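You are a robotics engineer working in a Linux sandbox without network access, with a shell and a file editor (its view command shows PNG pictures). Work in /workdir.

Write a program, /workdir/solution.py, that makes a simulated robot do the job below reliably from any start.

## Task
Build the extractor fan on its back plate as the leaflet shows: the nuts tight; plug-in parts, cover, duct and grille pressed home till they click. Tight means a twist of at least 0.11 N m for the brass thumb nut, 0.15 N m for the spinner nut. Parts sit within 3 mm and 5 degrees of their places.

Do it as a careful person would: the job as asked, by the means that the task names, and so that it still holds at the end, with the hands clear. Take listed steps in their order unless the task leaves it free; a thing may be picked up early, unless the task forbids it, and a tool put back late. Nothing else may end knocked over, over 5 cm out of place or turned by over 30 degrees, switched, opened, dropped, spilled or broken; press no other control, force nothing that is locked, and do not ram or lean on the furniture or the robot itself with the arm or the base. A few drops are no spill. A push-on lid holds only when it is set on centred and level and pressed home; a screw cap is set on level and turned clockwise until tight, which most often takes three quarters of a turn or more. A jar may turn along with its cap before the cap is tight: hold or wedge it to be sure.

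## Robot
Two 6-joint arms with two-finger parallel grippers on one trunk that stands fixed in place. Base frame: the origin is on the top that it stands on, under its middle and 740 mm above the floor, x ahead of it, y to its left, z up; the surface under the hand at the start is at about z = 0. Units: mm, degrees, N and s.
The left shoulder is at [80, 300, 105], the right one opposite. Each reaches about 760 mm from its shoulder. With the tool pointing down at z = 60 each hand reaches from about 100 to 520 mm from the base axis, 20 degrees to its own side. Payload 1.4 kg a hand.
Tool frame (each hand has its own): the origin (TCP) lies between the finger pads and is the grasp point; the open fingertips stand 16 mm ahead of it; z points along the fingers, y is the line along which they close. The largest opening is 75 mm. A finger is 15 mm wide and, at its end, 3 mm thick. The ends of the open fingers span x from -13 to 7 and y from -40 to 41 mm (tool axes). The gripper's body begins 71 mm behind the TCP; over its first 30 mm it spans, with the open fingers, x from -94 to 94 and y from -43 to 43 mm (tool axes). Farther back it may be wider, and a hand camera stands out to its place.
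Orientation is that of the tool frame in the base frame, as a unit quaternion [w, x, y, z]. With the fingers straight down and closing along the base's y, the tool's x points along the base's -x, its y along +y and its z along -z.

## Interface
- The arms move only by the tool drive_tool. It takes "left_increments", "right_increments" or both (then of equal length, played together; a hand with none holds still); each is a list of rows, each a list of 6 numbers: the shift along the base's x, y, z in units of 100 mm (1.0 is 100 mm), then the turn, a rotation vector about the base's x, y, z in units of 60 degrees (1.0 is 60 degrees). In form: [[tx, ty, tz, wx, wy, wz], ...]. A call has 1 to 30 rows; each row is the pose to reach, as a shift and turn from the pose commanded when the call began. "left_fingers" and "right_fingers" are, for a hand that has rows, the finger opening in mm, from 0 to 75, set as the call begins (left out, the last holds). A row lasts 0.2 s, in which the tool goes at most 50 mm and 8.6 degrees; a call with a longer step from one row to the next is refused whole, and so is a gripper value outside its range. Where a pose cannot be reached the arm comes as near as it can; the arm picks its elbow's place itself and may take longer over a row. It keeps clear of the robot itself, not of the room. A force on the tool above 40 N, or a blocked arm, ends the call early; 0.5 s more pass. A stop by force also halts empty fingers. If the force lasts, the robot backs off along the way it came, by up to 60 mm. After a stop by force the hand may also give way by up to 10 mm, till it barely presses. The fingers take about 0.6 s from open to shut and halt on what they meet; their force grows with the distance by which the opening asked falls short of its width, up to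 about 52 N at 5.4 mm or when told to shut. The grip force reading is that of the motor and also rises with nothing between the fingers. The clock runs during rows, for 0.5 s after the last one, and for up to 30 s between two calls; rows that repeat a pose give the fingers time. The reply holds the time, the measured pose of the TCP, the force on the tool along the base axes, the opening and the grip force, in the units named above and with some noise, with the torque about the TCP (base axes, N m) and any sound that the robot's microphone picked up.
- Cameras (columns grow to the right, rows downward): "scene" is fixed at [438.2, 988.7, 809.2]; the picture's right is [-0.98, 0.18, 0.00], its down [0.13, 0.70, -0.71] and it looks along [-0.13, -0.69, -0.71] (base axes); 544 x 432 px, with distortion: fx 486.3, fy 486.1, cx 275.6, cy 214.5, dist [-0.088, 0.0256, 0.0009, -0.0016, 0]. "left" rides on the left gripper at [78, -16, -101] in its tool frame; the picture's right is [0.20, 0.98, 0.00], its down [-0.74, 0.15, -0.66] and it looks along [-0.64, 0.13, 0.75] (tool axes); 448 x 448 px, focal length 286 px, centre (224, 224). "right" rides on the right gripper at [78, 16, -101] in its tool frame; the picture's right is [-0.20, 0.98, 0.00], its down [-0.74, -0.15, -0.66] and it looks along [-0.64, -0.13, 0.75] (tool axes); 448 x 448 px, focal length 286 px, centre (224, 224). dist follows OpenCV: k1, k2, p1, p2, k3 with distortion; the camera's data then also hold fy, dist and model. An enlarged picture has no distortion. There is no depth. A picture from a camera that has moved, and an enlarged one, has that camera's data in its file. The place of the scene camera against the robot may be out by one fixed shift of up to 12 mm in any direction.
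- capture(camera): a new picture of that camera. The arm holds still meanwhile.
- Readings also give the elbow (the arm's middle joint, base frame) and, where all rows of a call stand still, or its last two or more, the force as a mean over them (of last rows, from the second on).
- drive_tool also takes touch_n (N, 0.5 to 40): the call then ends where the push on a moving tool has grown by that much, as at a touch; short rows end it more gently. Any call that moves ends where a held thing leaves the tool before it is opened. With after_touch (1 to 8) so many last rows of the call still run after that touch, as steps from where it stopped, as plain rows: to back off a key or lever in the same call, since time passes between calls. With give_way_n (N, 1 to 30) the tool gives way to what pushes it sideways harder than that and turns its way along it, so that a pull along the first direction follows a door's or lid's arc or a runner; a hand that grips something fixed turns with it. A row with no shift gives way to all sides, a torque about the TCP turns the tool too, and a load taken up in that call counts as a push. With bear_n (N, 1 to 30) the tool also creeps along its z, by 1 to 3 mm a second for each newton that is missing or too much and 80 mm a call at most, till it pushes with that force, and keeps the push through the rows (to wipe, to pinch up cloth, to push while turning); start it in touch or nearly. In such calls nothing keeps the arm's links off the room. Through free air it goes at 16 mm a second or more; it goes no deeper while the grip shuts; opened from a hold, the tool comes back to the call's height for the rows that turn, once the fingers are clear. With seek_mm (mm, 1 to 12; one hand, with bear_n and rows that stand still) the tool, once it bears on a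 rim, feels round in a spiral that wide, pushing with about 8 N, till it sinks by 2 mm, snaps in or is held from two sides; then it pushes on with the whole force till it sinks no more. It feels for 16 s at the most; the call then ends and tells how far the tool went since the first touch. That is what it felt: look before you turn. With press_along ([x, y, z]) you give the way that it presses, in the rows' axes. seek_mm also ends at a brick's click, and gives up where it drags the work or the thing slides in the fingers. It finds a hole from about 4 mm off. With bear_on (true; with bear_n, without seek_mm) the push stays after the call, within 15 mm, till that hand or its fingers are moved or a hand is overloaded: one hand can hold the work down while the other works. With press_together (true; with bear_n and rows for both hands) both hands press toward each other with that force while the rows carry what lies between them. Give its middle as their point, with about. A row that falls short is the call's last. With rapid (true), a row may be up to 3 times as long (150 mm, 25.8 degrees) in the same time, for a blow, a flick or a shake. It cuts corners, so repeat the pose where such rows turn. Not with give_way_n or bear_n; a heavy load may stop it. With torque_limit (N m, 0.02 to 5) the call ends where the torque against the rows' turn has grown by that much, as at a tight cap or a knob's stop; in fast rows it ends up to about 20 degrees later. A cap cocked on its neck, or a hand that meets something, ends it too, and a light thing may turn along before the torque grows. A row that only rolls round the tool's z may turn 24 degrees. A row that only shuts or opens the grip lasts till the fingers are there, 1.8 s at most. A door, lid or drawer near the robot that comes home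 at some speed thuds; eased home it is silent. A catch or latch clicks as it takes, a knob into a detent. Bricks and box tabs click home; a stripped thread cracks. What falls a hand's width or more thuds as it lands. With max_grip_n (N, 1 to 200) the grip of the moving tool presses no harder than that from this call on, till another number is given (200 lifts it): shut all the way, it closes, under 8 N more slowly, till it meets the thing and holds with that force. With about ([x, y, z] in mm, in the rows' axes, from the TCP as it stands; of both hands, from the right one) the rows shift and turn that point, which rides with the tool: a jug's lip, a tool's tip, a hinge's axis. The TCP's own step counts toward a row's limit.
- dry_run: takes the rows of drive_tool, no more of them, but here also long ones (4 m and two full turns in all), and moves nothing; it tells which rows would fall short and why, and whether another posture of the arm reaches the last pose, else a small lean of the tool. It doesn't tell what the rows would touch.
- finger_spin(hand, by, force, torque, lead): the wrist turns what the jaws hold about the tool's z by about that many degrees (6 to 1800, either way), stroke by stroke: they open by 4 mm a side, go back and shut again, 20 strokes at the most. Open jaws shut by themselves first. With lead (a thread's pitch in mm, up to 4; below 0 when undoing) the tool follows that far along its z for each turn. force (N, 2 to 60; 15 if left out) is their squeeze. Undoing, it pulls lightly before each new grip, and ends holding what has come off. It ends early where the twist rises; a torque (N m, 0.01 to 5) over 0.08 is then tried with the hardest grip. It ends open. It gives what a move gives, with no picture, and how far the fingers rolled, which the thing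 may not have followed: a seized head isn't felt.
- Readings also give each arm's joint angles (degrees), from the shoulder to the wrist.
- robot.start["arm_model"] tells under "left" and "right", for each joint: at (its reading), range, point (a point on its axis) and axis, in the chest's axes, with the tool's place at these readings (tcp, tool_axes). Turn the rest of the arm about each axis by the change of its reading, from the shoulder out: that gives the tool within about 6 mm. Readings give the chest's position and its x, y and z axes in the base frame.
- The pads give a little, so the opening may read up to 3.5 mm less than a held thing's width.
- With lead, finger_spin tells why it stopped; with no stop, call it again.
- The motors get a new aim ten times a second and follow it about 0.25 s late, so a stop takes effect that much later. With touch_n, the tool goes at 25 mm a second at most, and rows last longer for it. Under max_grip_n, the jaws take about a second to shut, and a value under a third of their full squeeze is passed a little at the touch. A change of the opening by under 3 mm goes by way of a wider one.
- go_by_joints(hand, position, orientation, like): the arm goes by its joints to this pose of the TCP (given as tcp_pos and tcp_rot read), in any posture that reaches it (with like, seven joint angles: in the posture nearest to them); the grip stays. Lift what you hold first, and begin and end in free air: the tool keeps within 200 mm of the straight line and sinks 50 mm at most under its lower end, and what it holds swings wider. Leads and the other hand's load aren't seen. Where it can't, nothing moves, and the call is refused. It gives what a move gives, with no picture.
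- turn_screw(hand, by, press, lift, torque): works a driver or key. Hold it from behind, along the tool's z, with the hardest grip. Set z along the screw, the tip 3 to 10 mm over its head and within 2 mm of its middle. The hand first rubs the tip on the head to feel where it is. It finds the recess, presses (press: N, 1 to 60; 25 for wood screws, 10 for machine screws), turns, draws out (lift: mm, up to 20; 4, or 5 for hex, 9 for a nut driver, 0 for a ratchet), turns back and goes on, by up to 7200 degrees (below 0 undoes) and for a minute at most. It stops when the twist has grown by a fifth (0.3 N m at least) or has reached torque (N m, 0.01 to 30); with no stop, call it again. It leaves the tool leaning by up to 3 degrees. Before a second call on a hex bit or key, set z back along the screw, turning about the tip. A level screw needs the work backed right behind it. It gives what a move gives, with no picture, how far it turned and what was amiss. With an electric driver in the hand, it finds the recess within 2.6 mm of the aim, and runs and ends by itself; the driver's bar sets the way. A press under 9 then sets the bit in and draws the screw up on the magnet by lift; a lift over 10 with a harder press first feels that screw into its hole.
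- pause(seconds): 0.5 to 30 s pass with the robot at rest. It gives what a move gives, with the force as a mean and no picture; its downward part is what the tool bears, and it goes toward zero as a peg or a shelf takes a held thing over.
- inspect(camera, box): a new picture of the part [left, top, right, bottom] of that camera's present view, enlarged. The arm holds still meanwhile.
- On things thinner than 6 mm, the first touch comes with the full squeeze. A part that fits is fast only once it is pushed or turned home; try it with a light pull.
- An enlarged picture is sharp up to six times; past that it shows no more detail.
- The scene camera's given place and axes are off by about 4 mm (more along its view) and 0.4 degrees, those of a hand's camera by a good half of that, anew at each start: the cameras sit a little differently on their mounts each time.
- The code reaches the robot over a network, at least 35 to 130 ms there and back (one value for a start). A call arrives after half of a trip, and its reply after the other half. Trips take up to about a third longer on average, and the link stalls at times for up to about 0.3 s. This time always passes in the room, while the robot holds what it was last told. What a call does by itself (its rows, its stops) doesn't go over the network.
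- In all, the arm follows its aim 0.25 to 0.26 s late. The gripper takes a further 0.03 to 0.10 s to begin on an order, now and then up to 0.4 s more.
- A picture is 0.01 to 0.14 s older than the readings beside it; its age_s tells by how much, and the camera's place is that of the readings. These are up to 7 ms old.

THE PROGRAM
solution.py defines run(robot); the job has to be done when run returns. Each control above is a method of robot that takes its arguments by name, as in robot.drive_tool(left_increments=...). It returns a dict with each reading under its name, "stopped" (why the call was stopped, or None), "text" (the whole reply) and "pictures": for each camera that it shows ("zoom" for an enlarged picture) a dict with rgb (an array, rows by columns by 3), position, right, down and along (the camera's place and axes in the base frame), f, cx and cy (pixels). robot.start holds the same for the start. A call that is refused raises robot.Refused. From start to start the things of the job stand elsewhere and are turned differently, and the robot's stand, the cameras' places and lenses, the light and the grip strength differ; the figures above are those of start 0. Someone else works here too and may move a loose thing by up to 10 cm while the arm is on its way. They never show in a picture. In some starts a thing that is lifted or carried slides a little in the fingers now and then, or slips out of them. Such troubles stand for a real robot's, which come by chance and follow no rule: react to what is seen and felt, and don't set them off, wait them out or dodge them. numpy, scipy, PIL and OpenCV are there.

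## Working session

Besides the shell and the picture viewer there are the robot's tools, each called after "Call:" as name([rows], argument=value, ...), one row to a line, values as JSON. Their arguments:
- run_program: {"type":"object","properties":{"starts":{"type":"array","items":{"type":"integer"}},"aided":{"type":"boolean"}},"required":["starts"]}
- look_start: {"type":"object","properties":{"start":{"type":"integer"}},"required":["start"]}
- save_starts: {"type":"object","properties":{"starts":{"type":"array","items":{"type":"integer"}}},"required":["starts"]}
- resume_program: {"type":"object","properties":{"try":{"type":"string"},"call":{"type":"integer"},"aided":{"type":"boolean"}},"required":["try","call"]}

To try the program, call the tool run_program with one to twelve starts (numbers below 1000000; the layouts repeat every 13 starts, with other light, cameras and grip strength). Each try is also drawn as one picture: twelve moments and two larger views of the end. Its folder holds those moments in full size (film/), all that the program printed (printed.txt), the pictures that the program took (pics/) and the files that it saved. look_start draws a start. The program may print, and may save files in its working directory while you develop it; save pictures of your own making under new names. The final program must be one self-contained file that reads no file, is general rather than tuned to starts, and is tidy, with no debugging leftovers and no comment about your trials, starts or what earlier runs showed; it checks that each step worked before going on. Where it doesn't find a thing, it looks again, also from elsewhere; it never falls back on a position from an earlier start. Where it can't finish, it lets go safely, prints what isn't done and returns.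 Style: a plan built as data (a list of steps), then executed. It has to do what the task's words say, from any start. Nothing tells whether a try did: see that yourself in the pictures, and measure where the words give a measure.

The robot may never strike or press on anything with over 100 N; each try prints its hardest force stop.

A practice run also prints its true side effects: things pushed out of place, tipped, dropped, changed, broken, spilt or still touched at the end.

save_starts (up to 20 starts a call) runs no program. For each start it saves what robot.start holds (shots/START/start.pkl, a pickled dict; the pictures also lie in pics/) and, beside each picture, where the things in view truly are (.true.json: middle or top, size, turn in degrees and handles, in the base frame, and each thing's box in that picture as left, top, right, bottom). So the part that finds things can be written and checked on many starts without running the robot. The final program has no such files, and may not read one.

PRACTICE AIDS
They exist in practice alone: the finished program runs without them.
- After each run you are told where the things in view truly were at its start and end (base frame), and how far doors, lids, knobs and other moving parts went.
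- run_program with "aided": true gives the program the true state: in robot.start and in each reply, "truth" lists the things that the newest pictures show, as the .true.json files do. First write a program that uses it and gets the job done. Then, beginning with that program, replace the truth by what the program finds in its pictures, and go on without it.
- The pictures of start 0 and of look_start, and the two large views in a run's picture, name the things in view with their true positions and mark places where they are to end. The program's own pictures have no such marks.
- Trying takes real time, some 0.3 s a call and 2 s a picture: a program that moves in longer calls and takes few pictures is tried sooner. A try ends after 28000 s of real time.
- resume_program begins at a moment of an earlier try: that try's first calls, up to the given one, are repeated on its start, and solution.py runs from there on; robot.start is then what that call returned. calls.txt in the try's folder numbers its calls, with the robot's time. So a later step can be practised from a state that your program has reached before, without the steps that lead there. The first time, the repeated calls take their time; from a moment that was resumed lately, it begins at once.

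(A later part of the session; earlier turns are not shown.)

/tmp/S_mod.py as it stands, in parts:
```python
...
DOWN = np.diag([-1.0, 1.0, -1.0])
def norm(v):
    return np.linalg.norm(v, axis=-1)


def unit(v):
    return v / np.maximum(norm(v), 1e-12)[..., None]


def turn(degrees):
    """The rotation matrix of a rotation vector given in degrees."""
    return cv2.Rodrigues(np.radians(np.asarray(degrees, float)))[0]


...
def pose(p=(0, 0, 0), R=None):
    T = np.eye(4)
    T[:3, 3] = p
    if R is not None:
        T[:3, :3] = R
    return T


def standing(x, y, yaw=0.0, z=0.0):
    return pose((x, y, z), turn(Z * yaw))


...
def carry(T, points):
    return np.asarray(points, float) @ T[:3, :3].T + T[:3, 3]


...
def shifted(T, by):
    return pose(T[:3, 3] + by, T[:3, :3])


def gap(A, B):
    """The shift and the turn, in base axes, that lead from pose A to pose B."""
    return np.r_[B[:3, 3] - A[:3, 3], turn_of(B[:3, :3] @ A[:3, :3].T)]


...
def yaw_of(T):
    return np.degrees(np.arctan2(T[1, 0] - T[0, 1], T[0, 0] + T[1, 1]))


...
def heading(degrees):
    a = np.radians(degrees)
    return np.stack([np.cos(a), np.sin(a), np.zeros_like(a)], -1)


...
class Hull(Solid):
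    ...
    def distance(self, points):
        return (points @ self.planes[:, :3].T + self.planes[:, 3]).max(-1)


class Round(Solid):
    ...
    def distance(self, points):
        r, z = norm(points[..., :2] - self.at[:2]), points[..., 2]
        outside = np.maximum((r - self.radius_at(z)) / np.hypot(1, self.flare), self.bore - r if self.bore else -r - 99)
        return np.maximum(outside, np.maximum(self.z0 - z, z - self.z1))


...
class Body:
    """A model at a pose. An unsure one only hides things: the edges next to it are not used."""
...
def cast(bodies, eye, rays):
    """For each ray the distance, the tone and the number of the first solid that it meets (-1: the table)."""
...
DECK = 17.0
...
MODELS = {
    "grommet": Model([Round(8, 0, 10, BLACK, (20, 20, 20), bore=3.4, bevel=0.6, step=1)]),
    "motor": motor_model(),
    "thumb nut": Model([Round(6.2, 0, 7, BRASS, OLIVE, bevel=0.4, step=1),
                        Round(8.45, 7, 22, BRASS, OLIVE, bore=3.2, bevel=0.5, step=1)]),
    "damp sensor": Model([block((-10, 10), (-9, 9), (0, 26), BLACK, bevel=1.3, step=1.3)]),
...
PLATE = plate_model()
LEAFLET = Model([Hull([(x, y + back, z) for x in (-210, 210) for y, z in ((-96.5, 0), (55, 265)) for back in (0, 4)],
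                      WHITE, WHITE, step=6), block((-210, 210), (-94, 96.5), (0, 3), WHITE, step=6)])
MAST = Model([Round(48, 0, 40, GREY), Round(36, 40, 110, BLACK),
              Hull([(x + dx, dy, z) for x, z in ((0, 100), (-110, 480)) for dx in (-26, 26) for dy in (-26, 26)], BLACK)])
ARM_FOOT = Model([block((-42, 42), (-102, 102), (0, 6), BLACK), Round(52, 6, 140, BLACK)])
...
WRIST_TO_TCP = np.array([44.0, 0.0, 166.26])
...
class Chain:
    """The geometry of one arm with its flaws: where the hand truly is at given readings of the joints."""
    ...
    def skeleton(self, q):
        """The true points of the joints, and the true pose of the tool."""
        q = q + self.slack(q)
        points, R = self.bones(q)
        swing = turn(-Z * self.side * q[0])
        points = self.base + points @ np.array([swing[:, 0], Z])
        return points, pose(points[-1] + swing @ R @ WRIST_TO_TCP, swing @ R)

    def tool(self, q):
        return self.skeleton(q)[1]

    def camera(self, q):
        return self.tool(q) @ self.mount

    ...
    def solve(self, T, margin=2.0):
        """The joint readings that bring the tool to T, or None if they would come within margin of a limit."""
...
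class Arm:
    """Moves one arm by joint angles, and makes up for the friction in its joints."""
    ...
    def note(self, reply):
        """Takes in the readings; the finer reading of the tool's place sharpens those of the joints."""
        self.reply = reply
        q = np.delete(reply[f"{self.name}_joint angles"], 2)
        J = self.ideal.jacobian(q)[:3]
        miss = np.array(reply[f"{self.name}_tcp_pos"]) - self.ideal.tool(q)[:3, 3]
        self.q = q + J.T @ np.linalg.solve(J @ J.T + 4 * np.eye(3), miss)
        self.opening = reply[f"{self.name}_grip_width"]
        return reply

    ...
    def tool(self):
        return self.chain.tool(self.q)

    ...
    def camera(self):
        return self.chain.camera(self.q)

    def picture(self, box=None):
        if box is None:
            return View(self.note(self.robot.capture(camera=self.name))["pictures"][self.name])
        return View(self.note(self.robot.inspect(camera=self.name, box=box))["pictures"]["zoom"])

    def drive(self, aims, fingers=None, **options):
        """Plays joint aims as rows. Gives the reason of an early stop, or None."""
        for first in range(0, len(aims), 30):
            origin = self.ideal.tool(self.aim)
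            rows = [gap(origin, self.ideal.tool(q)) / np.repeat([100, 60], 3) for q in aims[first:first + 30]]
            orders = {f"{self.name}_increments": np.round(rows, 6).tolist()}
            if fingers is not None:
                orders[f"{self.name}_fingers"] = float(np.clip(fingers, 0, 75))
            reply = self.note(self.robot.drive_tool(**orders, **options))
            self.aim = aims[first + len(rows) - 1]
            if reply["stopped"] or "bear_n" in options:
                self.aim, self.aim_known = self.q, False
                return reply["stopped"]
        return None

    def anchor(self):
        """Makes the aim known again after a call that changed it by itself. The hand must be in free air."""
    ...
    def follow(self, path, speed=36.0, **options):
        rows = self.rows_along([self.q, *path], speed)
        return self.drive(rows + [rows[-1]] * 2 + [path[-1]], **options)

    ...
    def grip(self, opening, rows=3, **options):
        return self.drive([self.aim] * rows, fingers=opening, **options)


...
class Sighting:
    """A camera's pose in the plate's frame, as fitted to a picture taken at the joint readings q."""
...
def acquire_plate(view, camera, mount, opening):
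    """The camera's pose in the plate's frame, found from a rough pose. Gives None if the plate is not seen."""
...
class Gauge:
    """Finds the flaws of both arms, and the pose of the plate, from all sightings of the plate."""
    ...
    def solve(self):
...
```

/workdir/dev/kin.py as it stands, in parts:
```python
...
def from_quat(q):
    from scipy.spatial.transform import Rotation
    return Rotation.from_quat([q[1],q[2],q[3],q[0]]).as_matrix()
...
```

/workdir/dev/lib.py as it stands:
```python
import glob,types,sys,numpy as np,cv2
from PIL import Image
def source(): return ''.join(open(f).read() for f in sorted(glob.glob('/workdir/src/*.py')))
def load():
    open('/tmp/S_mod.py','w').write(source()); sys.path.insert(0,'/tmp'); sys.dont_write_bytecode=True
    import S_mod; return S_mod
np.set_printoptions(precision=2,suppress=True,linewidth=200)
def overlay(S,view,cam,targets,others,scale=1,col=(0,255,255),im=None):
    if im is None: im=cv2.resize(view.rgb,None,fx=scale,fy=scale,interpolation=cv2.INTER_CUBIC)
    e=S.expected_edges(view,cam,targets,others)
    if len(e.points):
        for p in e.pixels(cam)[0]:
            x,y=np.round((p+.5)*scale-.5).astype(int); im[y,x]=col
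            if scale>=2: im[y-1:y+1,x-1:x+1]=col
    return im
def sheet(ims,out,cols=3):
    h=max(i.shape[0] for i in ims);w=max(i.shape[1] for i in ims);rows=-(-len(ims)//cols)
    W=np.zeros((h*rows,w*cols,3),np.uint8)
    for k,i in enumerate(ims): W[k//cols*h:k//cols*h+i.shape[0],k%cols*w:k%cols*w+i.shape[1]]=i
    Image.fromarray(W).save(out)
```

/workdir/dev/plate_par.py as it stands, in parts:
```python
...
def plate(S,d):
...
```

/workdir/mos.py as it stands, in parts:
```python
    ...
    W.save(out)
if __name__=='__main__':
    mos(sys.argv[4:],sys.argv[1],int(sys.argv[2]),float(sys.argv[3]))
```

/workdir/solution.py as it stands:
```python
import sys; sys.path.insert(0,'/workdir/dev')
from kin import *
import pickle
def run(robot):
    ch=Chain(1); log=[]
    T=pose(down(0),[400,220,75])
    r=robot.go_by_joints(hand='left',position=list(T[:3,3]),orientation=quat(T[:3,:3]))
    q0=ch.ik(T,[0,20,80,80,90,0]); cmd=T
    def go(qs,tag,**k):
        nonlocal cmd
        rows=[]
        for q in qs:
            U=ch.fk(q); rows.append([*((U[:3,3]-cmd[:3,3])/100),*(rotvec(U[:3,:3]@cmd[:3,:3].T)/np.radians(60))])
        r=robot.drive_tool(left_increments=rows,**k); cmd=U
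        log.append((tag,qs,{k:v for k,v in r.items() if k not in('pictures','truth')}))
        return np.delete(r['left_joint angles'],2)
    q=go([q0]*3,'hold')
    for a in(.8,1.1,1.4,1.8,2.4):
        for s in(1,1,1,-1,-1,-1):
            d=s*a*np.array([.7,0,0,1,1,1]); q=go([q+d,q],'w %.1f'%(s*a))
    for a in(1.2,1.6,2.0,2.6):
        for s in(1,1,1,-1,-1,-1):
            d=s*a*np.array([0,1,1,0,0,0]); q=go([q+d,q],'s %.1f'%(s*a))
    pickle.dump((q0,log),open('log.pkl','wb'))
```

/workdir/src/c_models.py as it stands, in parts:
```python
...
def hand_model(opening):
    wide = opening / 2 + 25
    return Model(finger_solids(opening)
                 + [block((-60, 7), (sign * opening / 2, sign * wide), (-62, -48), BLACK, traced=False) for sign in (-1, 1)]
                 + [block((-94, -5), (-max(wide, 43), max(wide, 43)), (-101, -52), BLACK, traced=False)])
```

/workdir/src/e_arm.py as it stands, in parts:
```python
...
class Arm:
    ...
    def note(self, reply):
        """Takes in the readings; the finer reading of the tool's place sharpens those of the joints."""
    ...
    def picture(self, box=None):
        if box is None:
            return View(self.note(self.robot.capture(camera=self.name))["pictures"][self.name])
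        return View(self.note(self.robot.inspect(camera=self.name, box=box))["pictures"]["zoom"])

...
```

```bash
cd /workdir; cat > src/g_room.py <<'E'


# ---------------------------------------------------------------------------------------------- free space

TRAVEL_HEIGHT, TRAVEL_MARGIN = 105.0, 25.0


def arm_balls(chain, q):
    """Balls (x, y, z, radius) that cover the arm behind the hand: the camera and wrist first, the upper arm last."""
    (shoulder, elbow, joint, middle), T = chain.skeleton(q)
    aside = -16 * chain.side
    hand = carry(T, [(84, aside, -108), (50, aside, -118), (18, aside, -122), (-44, 0, -120)])
    links = [a + (b - a) * share for a, b in ((joint, elbow), (elbow, shoulder)) for share in (0, 0.2, 0.4, 0.6, 0.8)]
    return np.c_[np.vstack([hand, middle, links]), [22, 16, 16, 48, 42, 42, 36, 36, 36, 42, 50, 42, 38, 38, 42]]


def distance_to(bodies, points, radii=0.0, limit=40.0):
    """The least distance, up to limit, between some balls and some bodies."""
    radii = np.broadcast_to(radii, len(points))
    low, high = points.min(0) - radii.max(), points.max(0) + radii.max()
    for body in bodies:
        model, middle = body.model, body.middle
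        if norm(middle - np.clip(middle, low, high)) < model.reach + limit:
            own = (points - body.T[:3, 3]) @ body.T[:3, :3]
            to_box = norm(own - np.clip(own, model.low, model.high))
            near = to_box - radii < limit
            if near.any():
                apart = model.distance(own[near])
                limit = min(limit, (np.where(to_box[near] > 0, np.maximum(apart, to_box[near]), apart) - radii[near]).min())
    return limit


@dataclass
class Space:
    """What one arm must keep clear of, with its fingers at some opening and a load (a body in the tool's frame)."""
    arm: Arm
    bodies: list
    other_arm: np.ndarray
    opening: float
    load: Body = None

    def points(self, T):
        cloud = hand_model(round(self.opening)).cloud
        return carry(T, cloud if self.load is None else np.vstack([cloud, carry(self.load.T, self.load.model.cloud)]))

    def measure(self, q):
        """The clearance from all things, the height of the hand's or the load's lowest point, and the tool's place."""
        T, balls = self.arm.chain.tool(q), arm_balls(self.arm.chain, q)
        points = self.points(T)
        clear = min(distance_to(self.bodies, points), distance_to(self.bodies, balls[:10, :3], balls[:10, 3]),
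                    (balls[:10, 2] - balls[:10, 3]).min())
        coarse = np.c_[points[::12], np.full(len(points[::12]), 8.0)]
        for one, other in ((np.vstack([coarse, balls]), self.other_arm), (np.vstack([coarse, balls[:4]]), balls[11:])):
            clear = min(clear, (norm(one[:, None, :3] - other[:, :3]) - one[:, 3:] - other[:, 3]).min())
        return clear, points[:, 2].min(), T[:3, 3]

    def free(self, q, margin=TRAVEL_MARGIN, height=TRAVEL_MARGIN):
        if q is None:
            return False
        clear, low, _ = self.measure(q)
        return clear >= margin and low >= height

    def raised(self, q, height, reach=np.inf):
        """Joint angles that lift everything held to the height, drawn in to reach, with as little tilt as will do."""
        T = self.arm.chain.tool(q)
        out = (T[:3, 3] - T[:3, :3] @ WRIST_TO_TCP - self.arm.chain.base) * (1, 1, 0)
        T = shifted(T, -unit(out) * max(0, norm(out) - reach))
        for tilt in range(0, 61, 6):
            tilted = pose(T[:3, 3], turn(np.cross(unit(out), Z) * tilt) @ T[:3, :3])
            lifted = self.arm.chain.solve(shifted(tilted, Z * max(0, height - self.points(tilted)[:, 2].min())))
            if lifted is not None:
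                return lifted
        return q

    def route(self, start, goal):
        """A path of joint angles that runs high and clear of everything, or None."""
        ends = [self.measure(q) for q in (start, goal)]

        def passable(path):
            for q in path[::-1]:
                clear, low, at = self.measure(q)
                if (clear < min(TRAVEL_MARGIN, *(c - 3 + 0.12 * norm(at - p) for c, _, p in ends))
                        or low < min(TRAVEL_HEIGHT, *(h - 12 + 0.6 * norm((at - p)[:2]) for _, h, p in ends))):
                    return False
            return True

        def vias():
            yield []
            for height, reach in ((120, np.inf), (160, np.inf), (130, 330), (220, np.inf), (190, 270), (300, 330)):
                first, last = self.raised(start, height, reach), self.raised(goal, height, reach)
                yield from ([first, last], [first, np.r_[first[:4], last[4:]], last], [first, np.r_[last[:4], first[4:]], last])
                yield [self.raised(start, 120), first, last, self.raised(goal, 120)]

        for via in vias():
            corners = [start, *via, goal]
            path = np.concatenate([np.linspace(a, b, int(abs(b - a).max() / 3) + 2)[1:] for a, b in zip(corners, corners[1:])])
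            if passable(path):
                return list(path)
        return None
E
cat > dev/exp1.py <<'E'
import sys; sys.path.insert(0,'/workdir/dev')
import lib; S=lib.load(); globals().update({k:v for k,v in vars(S).items() if not k.startswith('__')})
import pickle,time
NAMES={'motor grommet':'grommet','fan motor':'motor','impeller':'impeller','brass thumb nut':'thumb nut','spinner nut':'spinner nut','motor capacitor':'capacitor','timer module':'timer','damp sensor':'damp sensor','wiring cover':'cover','fan duct':'duct','fan grille':'grille'}
def truth_bodies(truth):
    out=[]
    for t in truth:
        T=standing(*t['centre'][:2],t['yaw'])
        if 'leaflet' in t['name']: out.append(Body(LEAFLET,T))
        elif t['name'] in NAMES: out.append(Body(MODELS[NAMES[t['name']]],T@pose((0,-11*(t['name']=='fan motor'),0))))
    return out
def gaze(chain,target,yaw,pitch,lean,dist,pix=(0,-.33)):
    out=(target-chain.base); az=np.degrees(np.arctan2(out[1],out[0]))
    R=turn(Z*az)@turn(-Y*pitch)@turn(X*lean)@turn(Z*yaw)@DOWN
    return chain.solve(pose(target-R@carry(chain.mount,unit(np.array([*pix,1.]))*dist),R),4)
def run(robot):
    rng=np.random.default_rng(1); log=[]; land=[]
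    arms=[Arm(robot,n) for n in('left','right')]; L,R=arms
    things=truth_bodies(robot.start['truth']); fixed=[Body(MAST,np.eye(4))]+[Body(ARM_FOOT,pose(a.chain.base)) for a in arms]
    def space(a):
        o=arms[1-arms.index(a)]; return Space(a,things+fixed,arm_balls(o.chain,o.q),0)
    def travel(a,q):
        t=time.process_time(); p=space(a).route(a.q,q); t=time.process_time()-t
        if p is None: print('no route',a.name,q); return False
        q0=a.q; c0=a.reply['clock']; st=a.follow(p); land.append((a.name,p[-2],q,a.q,t,a.reply['clock']-c0))
        if st: print('stopped',st)
        return True
    park=lambda a,az:a.chain.solve(pose(a.chain.base+heading(az)*200+Z*165,turn(Z*az)@turn(-Y*8)@DOWN))
    for a in arms:
        a.grip(0); a.follow([park(a,-a.chain.side*a.q[0])]); c=a.reply['clock']; a.anchor(); print('anchor',robot.pause(seconds=.5)['clock']-c,a.q-a.aim)
    travel(R,park(R,-30))
    G=Gauge(arms); survey=[]
    for az in(-20,):
        travel(L,park(L,az)); v=L.picture(); t=time.process_time(); got=acquire_plate(v,L.camera,L.chain.mount,0); print(az,got and(got[1].match,got[1].count),time.process_time()-t)
        if got: G.sightings.append(Sighting(L,L.q,got[0],got[1].spread,got[1].match))
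    G.solve(); print('plate',G.plate[:2,3],yaw_of(G.plate)); things.append(Body(PLATE,G.plate))
    for a in arms:
        n=0
        for k in range(600):
            P=carry(G.plate,(25,0,DECK)); par=(rng.uniform(-115,115),rng.uniform(-10,40),rng.uniform(-30,30),rng.uniform(190,450))
            q=gaze(a.chain,P,*par)
            if not space(a).free(q,45,70): continue
            cam=a.chain.camera(q)
            if (cam[2,3]-17)/norm(cam[:3,3]-P)<.5: continue
            if not travel(a,q): continue
            v=a.picture(); got=acquire_plate(v,a.camera,a.chain.mount,0); print(a.name,np.round(par),got and('%.2f'%got[1].match,got[1].count))
            log.append((a.name,a.q,v,got,a.reply))
            if got: G.sightings.append(Sighting(a,a.q,got[0],got[1].spread,got[1].match)); n+=1
            if n in(1,3,6): G.solve()
            if n>=14: break
        travel(a,park(a,30*a.chain.side))
    s=G.solve(); print(s[:3],s[3:19],s[19:],sep='\n')
    pickle.dump(([(n,q,dict(rgb=v.rgb,f=v.f,cx=224,cy=224,position=v.read[:3,3],right=v.read[:3,0],down=v.read[:3,1],along=v.read[:3,2]),g and(g[0],g[1].spread,g[1].match),{k:x for k,x in r.items() if k!='pictures'}) for n,q,v,g,r in log],land,robot.start['truth']),open('log.pkl','wb'))
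E
cp dev/exp1.py solution.py
```

```text
(no output)
```

Call:
run_program(starts=[4], aided=true)

```text
start 4: the program crashed; ended at 18 s after 11 calls; force stops 0; side effects: none; picture: runs/011_start4/film.png
truly, at the start (base frame, mm): motor grommet middle [271.0, 340.0, 5.0], turned 106.0 degrees; motor grommet middle [439.0, 341.0, 5.0], turned 10.0 degrees; motor grommet middle [379.0, 416.0, 5.0], turned 18.0 degrees; fan motor middle [120.0, -8.0, 39.0], turned 154.0 degrees; impeller middle [459.0, -1.0, 15.0], turned 180.0 degrees; brass thumb nut middle [278.0, -38.0, 11.0], turned 77.0 degrees; brass thumb nut middle [280.0, -176.0, 11.0], turned 101.0 degrees; brass thumb nut middle [101.0, 134.0, 11.0], turned -10.0 degrees; spinner nut middle [345.0, -160.0, 10.0], turned 105.0 degrees; motor capacitor middle [280.0, 68.0, 16.0], turned 81.0 degrees; timer module middle [517.0, 86.0, 15.0], turned -21.0 degrees; damp sensor middle [633.0, -142.0, 13.0], turned -95.0 degrees; wiring cover middle [452.0, -134.0, 21.0], turned -93.0 degrees; fan duct middle [488.0, 490.0, 46.0], turned -9.0 degrees; fan grille middle [219.0, 571.0, 12.0], turned 62.0 degrees; fan leaflet middle [711.0, 186.0, 133.0], turned -89.0 degrees
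truly, at the end (base frame, mm): motor grommet middle [271.0, 340.0, 5.0], turned 106.0 degrees; motor grommet middle [439.0, 341.0, 5.0], turned 10.0 degrees; motor grommet middle [379.0, 416.0, 5.0], turned 18.0 degrees; fan motor middle [120.0, -8.0, 39.0], turned 154.0 degrees; impeller middle [459.0, -1.0, 15.0], turned 180.0 degrees; brass thumb nut middle [278.0, -38.0, 11.0], turned 77.0 degrees; brass thumb nut middle [280.0, -176.0, 11.0], turned 101.0 degrees; brass thumb nut middle [101.0, 134.0, 11.0], turned -10.0 degrees; spinner nut middle [345.0, -160.0, 10.0], turned 105.0 degrees; motor capacitor middle [280.0, 68.0, 16.0], turned 81.0 degrees; timer module middle [517.0, 86.0, 15.0], turned -21.0 degrees; damp sensor middle [633.0, -142.0, 13.0], turned -95.0 degrees; wiring cover middle [452.0, -134.0, 21.0], turned -93.0 degrees; fan duct middle [488.0, 490.0, 46.0], turned -9.0 degrees; fan grille middle [219.0, 571.0, 12.0], turned 62.0 degrees
anchor 1.8999999999999995 [ 0.09 -0.01  0.01  0.01  0.01 -0.  ]
anchor 1.9000000000000004 [-0.09 -0.05  0.03 -0.03 -0.01  0.1 ]
Traceback (most recent call last):
  File "solution.py", line 34, in run
    travel(L,park(L,az)); v=L.picture(); t=time.process_time(); got=acquire_plate(v,L.camera,L.chain.mount,0); print(az,got and(got[1].match,got[1].count),time.process_time()-t)
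                            ~~~~~~~~~^^
  File "/tmp/S_mod.py", line 709, in picture
    return View(self.note(self.robot.capture(camera=self.name))["pictures"][self.name])
                ~~~~~~~~~^^^^^^^^^^^^^^^^^^^^^^^^^^^^^^^^^^^^^^
  File "/tmp/S_mod.py", line 692, in note
    q = np.delete(reply[f"{self.name}_joint angles"], 2)
                  ~~~~~^^^^^^^^^^^^^^^^^^^^^^^^^^^^^
KeyError: 'left_joint angles'
```

```bash
cd /workdir; python3 - <<'E'
s=open('src/e_arm.py').read()
s=s.replace('self.note(self.robot.capture(camera=self.name))','self.robot.capture(camera=self.name)').replace('self.note(self.robot.inspect(camera=self.name, box=box))','self.robot.inspect(camera=self.name, box=box)')
open('src/e_arm.py','w').write(s)
E
```

```text
(no output)
```

Call:
run_program(starts=[4,0,9], aided=true)

```text
start 4: the program crashed; ended at 27 s after 13 calls; force stops 0; side effects: none; picture: runs/012_start4/film.png
truly, at the start (base frame, mm): motor grommet middle [271.0, 340.0, 5.0], turned 106.0 degrees; motor grommet middle [439.0, 341.0, 5.0], turned 10.0 degrees; motor grommet middle [379.0, 416.0, 5.0], turned 18.0 degrees; fan motor middle [120.0, -8.0, 39.0], turned 154.0 degrees; impeller middle [459.0, -1.0, 15.0], turned 180.0 degrees; brass thumb nut middle [278.0, -38.0, 11.0], turned 77.0 degrees; brass thumb nut middle [280.0, -176.0, 11.0], turned 101.0 degrees; brass thumb nut middle [101.0, 134.0, 11.0], turned -10.0 degrees; spinner nut middle [345.0, -160.0, 10.0], turned 105.0 degrees; motor capacitor middle [280.0, 68.0, 16.0], turned 81.0 degrees; timer module middle [517.0, 86.0, 15.0], turned -21.0 degrees; damp sensor middle [633.0, -142.0, 13.0], turned -95.0 degrees; wiring cover middle [452.0, -134.0, 21.0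], turned -93.0 degrees; fan duct middle [488.0, 490.0, 46.0], turned -9.0 degrees; fan grille middle [219.0, 571.0, 12.0], turned 62.0 degrees; fan leaflet middle [711.0, 186.0, 133.0], turned -89.0 degrees
truly, at the end (base frame, mm): motor grommet middle [271.0, 340.0, 5.0], turned 106.0 degrees; motor grommet middle [439.0, 341.0, 5.0], turned 10.0 degrees; motor grommet middle [379.0, 416.0, 5.0], turned 18.0 degrees; fan motor middle [120.0, -8.0, 39.0], turned 154.0 degrees; impeller middle [459.0, -1.0, 15.0], turned 180.0 degrees; brass thumb nut middle [278.0, -38.0, 11.0], turned 77.0 degrees; brass thumb nut middle [280.0, -176.0, 11.0], turned 101.0 degrees; brass thumb nut middle [101.0, 134.0, 11.0], turned -10.0 degrees; spinner nut middle [345.0, -160.0, 10.0], turned 105.0 degrees; motor capacitor middle [280.0, 68.0, 16.0], turned 81.0 degrees; timer module middle [517.0, 86.0, 15.0], turned -21.0 degrees; damp sensor middle [633.0, -142.0, 13.0], turned -95.0 degrees; wiring cover middle [452.0, -134.0, 21.0], turned -93.0 degrees; fan duct middle [488.0, 490.0, 46.0], turned -9.0 degrees; fan grille middle [219.0, 571.0, 12.0], turned 62.0 degrees
anchor 1.8999999999999995 [ 0.09 -0.01  0.01  0.01  0.01 -0.  ]
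anchor 1.9000000000000004 [-0.07  0.01  0.01 -0.   -0.03  0.01]
-20 (np.float64(0.863573906069301), 1109) 1.0173504160000002
plate [375.9  212.53] -92.09628704097895
Traceback (most recent call last):
  File "solution.py", line 51, in run
    travel(a,park(a,30*a.chain.side))
    ~~~~~~^^^^^^^^^^^^^^^^^^^^^^^^^^^
  File "solution.py", line 25, in travel
    q0=a.q; c0=a.reply['clock']; st=a.follow(p); land.append((a.name,p[-2],q,a.q,t,a.reply['clock']-c0))
                                                                     ~^^^^
IndexError: list index out of range

start 0: the program crashed; ended at 25 s after 13 calls; force stops 0; side effects: none; picture: runs/012_start0/film.png
truly, at the start (base frame, mm): motor grommet middle [252.0, 352.0, 5.0], turned 73.0 degrees; motor grommet middle [400.0, 339.0, 5.0], turned 39.0 degrees; motor grommet middle [610.0, 436.0, 5.0], turned 153.0 degrees; fan motor middle [245.0, 52.0, 39.0], turned 40.0 degrees; impeller middle [316.0, -96.0, 15.0], turned -38.0 degrees; brass thumb nut middle [526.0, 67.0, 11.0], turned 112.0 degrees; brass thumb nut middle [150.0, 112.0, 11.0], turned 102.0 degrees; brass thumb nut middle [346.0, 296.0, 11.0], turned 115.0 degrees; spinner nut middle [192.0, -131.0, 10.0], turned 129.0 degrees; motor capacitor middle [82.0, 89.0, 16.0], turned 66.0 degrees; timer module middle [209.0, 194.0, 15.0], turned -62.0 degrees; damp sensor middle [187.0, -57.0, 13.0], turned 21.0 degrees; wiring cover middle [306.0, -297.0, 21.0], turned -86.0 degrees; fan duct middle [641.0, 231.0, 46.0], turned -76.0 degrees; fan grille middle [456.0, 463.0, 12.0], turned -57.0 degrees; fan leaflet middle [657.0, -66.0, 133.0], turned -135.0 degrees
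truly, at the end (base frame, mm): motor grommet middle [252.0, 352.0, 5.0], turned 73.0 degrees; motor grommet middle [400.0, 339.0, 5.0], turned 39.0 degrees; motor grommet middle [610.0, 436.0, 5.0], turned 153.0 degrees; fan motor middle [245.0, 52.0, 39.0], turned 40.0 degrees; impeller middle [316.0, -96.0, 15.0], turned -38.0 degrees; brass thumb nut middle [526.0, 67.0, 11.0], turned 112.0 degrees; brass thumb nut middle [346.0, 296.0, 11.0], turned 115.0 degrees; spinner nut middle [192.0, -131.0, 10.0], turned 129.0 degrees; motor capacitor middle [82.0, 89.0, 16.0], turned 66.0 degrees; timer module middle [209.0, 194.0, 15.0], turned -62.0 degrees; wiring cover middle [306.0, -297.0, 21.0], turned -86.0 degrees; fan duct middle [641.0, 231.0, 46.0], turned -76.0 degrees; fan grille middle [456.0, 463.0, 12.0], turned -57.0 degrees
anchor 1.7999999999999998 [ 0.03 -0.06  0.01 -0.04 -0.02  0.01]
anchor 1.8000000000000007 [-0.07 -0.01 -0.01  0.01 -0.03  0.01]
-20 (np.float64(0.8591436999010822), 948) 0.8406324940000001
plate [424.32 173.79] -135.38519828191346
Traceback (most recent call last):
  File "solution.py", line 51, in run
    travel(a,park(a,30*a.chain.side))
    ~~~~~~^^^^^^^^^^^^^^^^^^^^^^^^^^^
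  File "solution.py", line 25, in travel
    q0=a.q; c0=a.reply['clock']; st=a.follow(p); land.append((a.name,p[-2],q,a.q,t,a.reply['clock']-c0))
                                                                     ~^^^^
IndexError: list index out of range

start 9: the program crashed; ended at 25 s after 13 calls; force stops 0; side effects: none; picture: runs/012_start9/film.png
truly, at the start (base frame, mm): motor grommet middle [422.0, 301.0, 5.0], turned 180.0 degrees; motor grommet middle [533.0, 183.0, 5.0], turned 163.0 degrees; motor grommet middle [173.0, -4.0, 5.0], turned -51.0 degrees; fan motor middle [347.0, 349.0, 39.0], turned 109.0 degrees; impeller middle [363.0, -139.0, 15.0], turned 71.0 degrees; brass thumb nut middle [307.0, 178.0, 11.0], turned -27.0 degrees; brass thumb nut middle [397.0, 250.0, 11.0], turned 116.0 degrees; brass thumb nut middle [217.0, -10.0, 11.0], turned -74.0 degrees; spinner nut middle [292.0, 231.0, 10.0], turned 161.0 degrees; motor capacitor middle [110.0, 120.0, 16.0], turned 104.0 degrees; timer module middle [290.0, -18.0, 15.0], turned -90.0 degrees; damp sensor middle [220.0, 163.0, 13.0], turned 15.0 degrees; wiring cover middle [140.0, -120.0, 21.0], turned -67.0 degrees; fan duct middle [712.0, 193.0, 46.0], turned -47.0 degrees; fan grille middle [492.0, 429.0, 12.0], turned -28.0 degrees; fan leaflet middle [620.0, -186.0, 133.0], turned -137.0 degrees
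truly, at the end (base frame, mm): motor grommet middle [422.0, 301.0, 5.0], turned 180.0 degrees; motor grommet middle [533.0, 183.0, 5.0], turned 163.0 degrees; motor grommet middle [173.0, -4.0, 5.0], turned -51.0 degrees; fan motor middle [347.0, 349.0, 39.0], turned 109.0 degrees; impeller middle [363.0, -139.0, 15.0], turned 71.0 degrees; brass thumb nut middle [307.0, 178.0, 11.0], turned -27.0 degrees; brass thumb nut middle [397.0, 250.0, 11.0], turned 116.0 degrees; brass thumb nut middle [217.0, -10.0, 11.0], turned -74.0 degrees; spinner nut middle [292.0, 231.0, 10.0], turned 161.0 degrees; motor capacitor middle [110.0, 120.0, 16.0], turned 104.0 degrees; timer module middle [290.0, -18.0, 15.0], turned -90.0 degrees; damp sensor middle [220.0, 163.0, 13.0], turned 15.0 degrees; wiring cover middle [140.0, -120.0, 21.0], turned -67.0 degrees; fan duct middle [712.0, 193.0, 46.0], turned -47.0 degrees; fan grille middle [492.0, 429.0, 12.0], turned -28.0 degrees; fan leaflet middle [620.0, -186.0, 133.0], turned -137.0 degrees
anchor 1.7999999999999998 [-0.    0.01  0.01 -0.   -0.   -0.  ]
anchor 1.9000000000000004 [-0.03  0.02  0.01 -0.01  0.02 -0.01]
-20 (np.float64(0.8144583523459533), 930) 0.534454932
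plate [413.53 101.78] -136.21224704219821
Traceback (most recent call last):
  File "solution.py", line 51, in run
    travel(a,park(a,30*a.chain.side))
    ~~~~~~^^^^^^^^^^^^^^^^^^^^^^^^^^^
  File "solution.py", line 25, in travel
    q0=a.q; c0=a.reply['clock']; st=a.follow(p); land.append((a.name,p[-2],q,a.q,t,a.reply['clock']-c0))
                                                                     ~^^^^
IndexError: list index out of range
```

```bash
cd /workdir; cat > dev/mock.py <<'E'
"""Offline stand-in for the robot: kinematics, dead bands, ray-cast pictures. Catches crashes only."""
import sys,json,runpy,os,time; sys.path.insert(0,'/workdir/dev')
import lib,numpy as np,cv2; S=lib.load()
from scipy.spatial.transform import Rotation
NAMES={'motor grommet':'grommet','fan motor':'motor','impeller':'impeller','brass thumb nut':'thumb nut','spinner nut':'spinner nut','motor capacitor':'capacitor','timer module':'timer','damp sensor':'damp sensor','wiring cover':'cover','fan duct':'duct','fan grille':'grille'}
def truth_bodies(truth):
    out=[]
    for t in truth:
        T=S.standing(*t['centre'][:2],t['yaw'])
        if 'leaflet' in t['name']: out.append(S.Body(S.LEAFLET,T))
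        elif t['name'] in NAMES: out.append(S.Body(S.MODELS[NAMES[t['name']]],T@S.pose((0,-11*(t['name']=='fan motor'),0))))
    return out
class Robot:
    class Refused(Exception): pass
    def __init__(s,n,plate=(376,212,-92)):
        rng=np.random.default_rng(n); s.truth=json.load(open(f'/workdir/shots/{n%13}/pics/000_scene.true.json'))['things']
        s.bodies=truth_bodies(s.truth)+[S.Body(S.PLATE,S.standing(*plate)),S.Body(S.MAST,np.eye(4))]+[S.Body(S.ARM_FOOT,S.pose((60,y,0))) for y in(300,-300)]
        s.ch={h:S.Chain(h,rng.normal(size=16)*S.FLAW_SPREAD*.6) for h in('left','right')}; s.id={h:S.Chain(h) for h in s.ch}
        s.q={h:np.array([.6,24.7,76.4,79.1,89.2,.7]) for h in s.ch}; s.cmd={h:s.id[h].tool(s.q[h]) for h in s.ch}; s.w={h:75. for h in s.ch}; s.t=0; s.calls=0
        s.start=s.reply(); s.start['truth']=s.truth
    def reply(s):
        s.calls+=1; r=dict(stopped=None,clock=s.t,text='')
        for h in s.ch:
            r.update({h+'_tcp_pos':s.id[h].tool(s.q[h])[:3,3].round(1).tolist(),h+'_joint angles':np.insert(s.q[h],2,0).round(1).tolist(),h+'_grip_width':s.w[h],h+'_grasp_force':0.,h+'_wrist_force':[0,0,0],h+'_moment':[0,0,0]})
        return r
    def step(s,h,T):
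        q=s.id[h].solve(T,-.01); assert q is not None,'row out of reach'
        e=q-s.q[h]; s.q[h]=s.q[h]+np.sign(e)*np.maximum(abs(e)-S.FRICTION,0); s.t+=.2
    def drive_tool(s,**k):
        for h in s.ch:
            rows=k.get(h+'_increments')
            if rows is None: continue
            assert 1<=len(rows)<=30; s.w[h]=k.get(h+'_fingers',s.w[h]); last=s.cmd[h]
            for r in rows:
                T=S.pose(s.cmd[h][:3,3]+np.array(r[:3])*100,S.turn(np.array(r[3:])*60)@s.cmd[h][:3,:3]); g=S.gap(last,T); last=T
                if S.norm(g[:3])>50 or S.norm(g[3:])>8.6: raise s.Refused(f'step too long {g}')
                s.step(h,T)
            s.cmd[h]=last
        s.t+=.6; return s.reply()
    def go_by_joints(s,hand,position,orientation,like=None):
        s.cmd[hand]=S.pose(position,Rotation.from_quat(np.roll(orientation,-1)).as_matrix()); s.step(hand,s.cmd[hand]); return s.reply()
    def pause(s,seconds): s.t+=seconds; return s.reply()
    def render(s,h,f,c):
        cam=s.ch[h].camera(s.q[h]); u,v=np.meshgrid(np.arange(448)+.5,np.arange(448)+.5); rays=S.unit(np.stack([(u-c[0])/f,(v-c[1])/f,1+0*u],-1).reshape(-1,3))@cam[:3,:3].T
        _,t,_=S.cast(s.bodies+[S.Body(S.hand_model(round(s.w[h])),s.ch[h].tool(s.q[h]))],cam[:3,3],rays); rd=s.id[h].camera(s.q[h])
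        return dict(rgb=cv2.GaussianBlur((np.exp(t)-8).reshape(448,448,3),(0,0),.6).clip(0,255).astype(np.uint8),f=f,cx=c[0],cy=c[1],position=rd[:3,3],right=rd[:3,0],down=rd[:3,1],along=rd[:3,2])
    def capture(s,camera): return dict(pictures={camera:s.render(camera,285.5,(224,224))})
    def inspect(s,camera,box):
        k=448/max(box[2]-box[0],box[3]-box[1]); return dict(pictures=dict(zoom=s.render(camera,285.5*k,((224-box[0])*k,(224-box[1])*k))))
if __name__=='__main__':
    os.makedirs('/tmp/mock',exist_ok=True); os.chdir('/tmp/mock'); r=Robot(int(sys.argv[1])); t=time.time()
    runpy.run_path('/workdir/solution.py')['run'](r); print('mock done: sim',r.t,'calls',r.calls,'real',time.time()-t, [r.ch[h].flaws for h in r.ch])
E
sed -i 's/free(q,45,70)/free(q,39,70)/; s/land.append((a.name,p\[-2\]/land.append((a.name,([q0]+p)[-2]/' dev/exp1.py; cp dev/exp1.py solution.py; python3 dev/mock.py 4
```

```text
anchor 0.6999999999999997 [0. 0. 0. 0. 0. 0.]
anchor 0.6999999999999993 [0. 0. 0. 0. 0. 0.]
-20 (np.float64(0.9315697793395085), 1074) 0.4790405120000001
plate [384.16 211.95] -91.20073302994264
left [-43.  11.  20. 296.] ('0.94', 1145)
left [-39.  29. -12. 308.] ('0.93', 1149)
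left [-84.  10. -18. 258.] ('0.97', 1067)
left [106.  26.   2. 262.] ('0.97', 1007)
left [-78.  38.   1. 220.] ('0.92', 1027)
left [-106.   16.   -2.  206.] ('0.98', 942)
left [ 33.  33.   6. 258.] ('0.93', 1124)
left [-81.  31.  11. 395.] ('0.94', 1083)
left [ 70.  38. -21. 315.] ('0.92', 1189)
left [ 91.  11.   5. 196.] ('0.97', 826)
left [ 37.   2.  16. 245.] ('0.97', 1102)
left [-29.   6.  11. 236.] ('0.96', 1161)
left [-91.  22.  -7. 379.] ('0.95', 1148)
left [ 71.   7.   3. 241.] ('0.98', 1077)
right [-56.  28.  12. 223.] ('0.98', 1077)
right [ 20.  32.  14. 285.] ('0.94', 1227)
right [  1.  29. -12. 390.] ('0.92', 1258)
right [-47.  32. -23. 381.] ('0.92', 1067)
right [-25.  39.   8. 370.] ('0.91', 1257)
right [-69.  39.  15. 284.] ('0.95', 1179)
right [ 83.  27.   6. 265.] ('0.95', 1266)
right [  9.  29.   2. 349.] ('0.92', 1223)
right [-79.  38. -21. 323.] ('0.92', 1091)
right [-82.  26. -13. 225.] ('0.93', 1199)
right [-16.  24. -21. 290.] ('0.93', 1131)
right [ 98.  21. -23. 219.] ('0.99', 893)
right [-100.   38.    9.  436.] ('0.93', 1035)
right [-74.  21. -18. 253.] ('0.93', 1209)
[375.74 210.96 -92.08]
[-0.63 -0.04  2.06  0.84 -2.04 -0.24 -0.82 -0.17 -1.11  0.82 -0.33  1.32  0.92  0.    0.05  0.05]
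[-2.34  1.15 -0.04 -0.99 -0.8  -0.71  0.46 -0.29  0.36 -1.38  0.03 -1.32  1.91 -0.26 -0.03 -0.03]
mock done: sim 170.99999999999886 calls 48 real 44.28125548362732 [array([-0.78, -0.21,  2.  ,  0.79, -1.97, -0.01, -0.75,  0.18, -1.93,  0.29,  0.28,  1.89,  0.38,  0.06, -0.18,  0.27]), array([-2.3 ,  1.32, -0.4 , -1.06, -0.79, -0.81,  0.46, -0.13,  1.78, -2.2 , -0.  , -1.07,  0.93, -0.25, -0.04,  0.03])]
```

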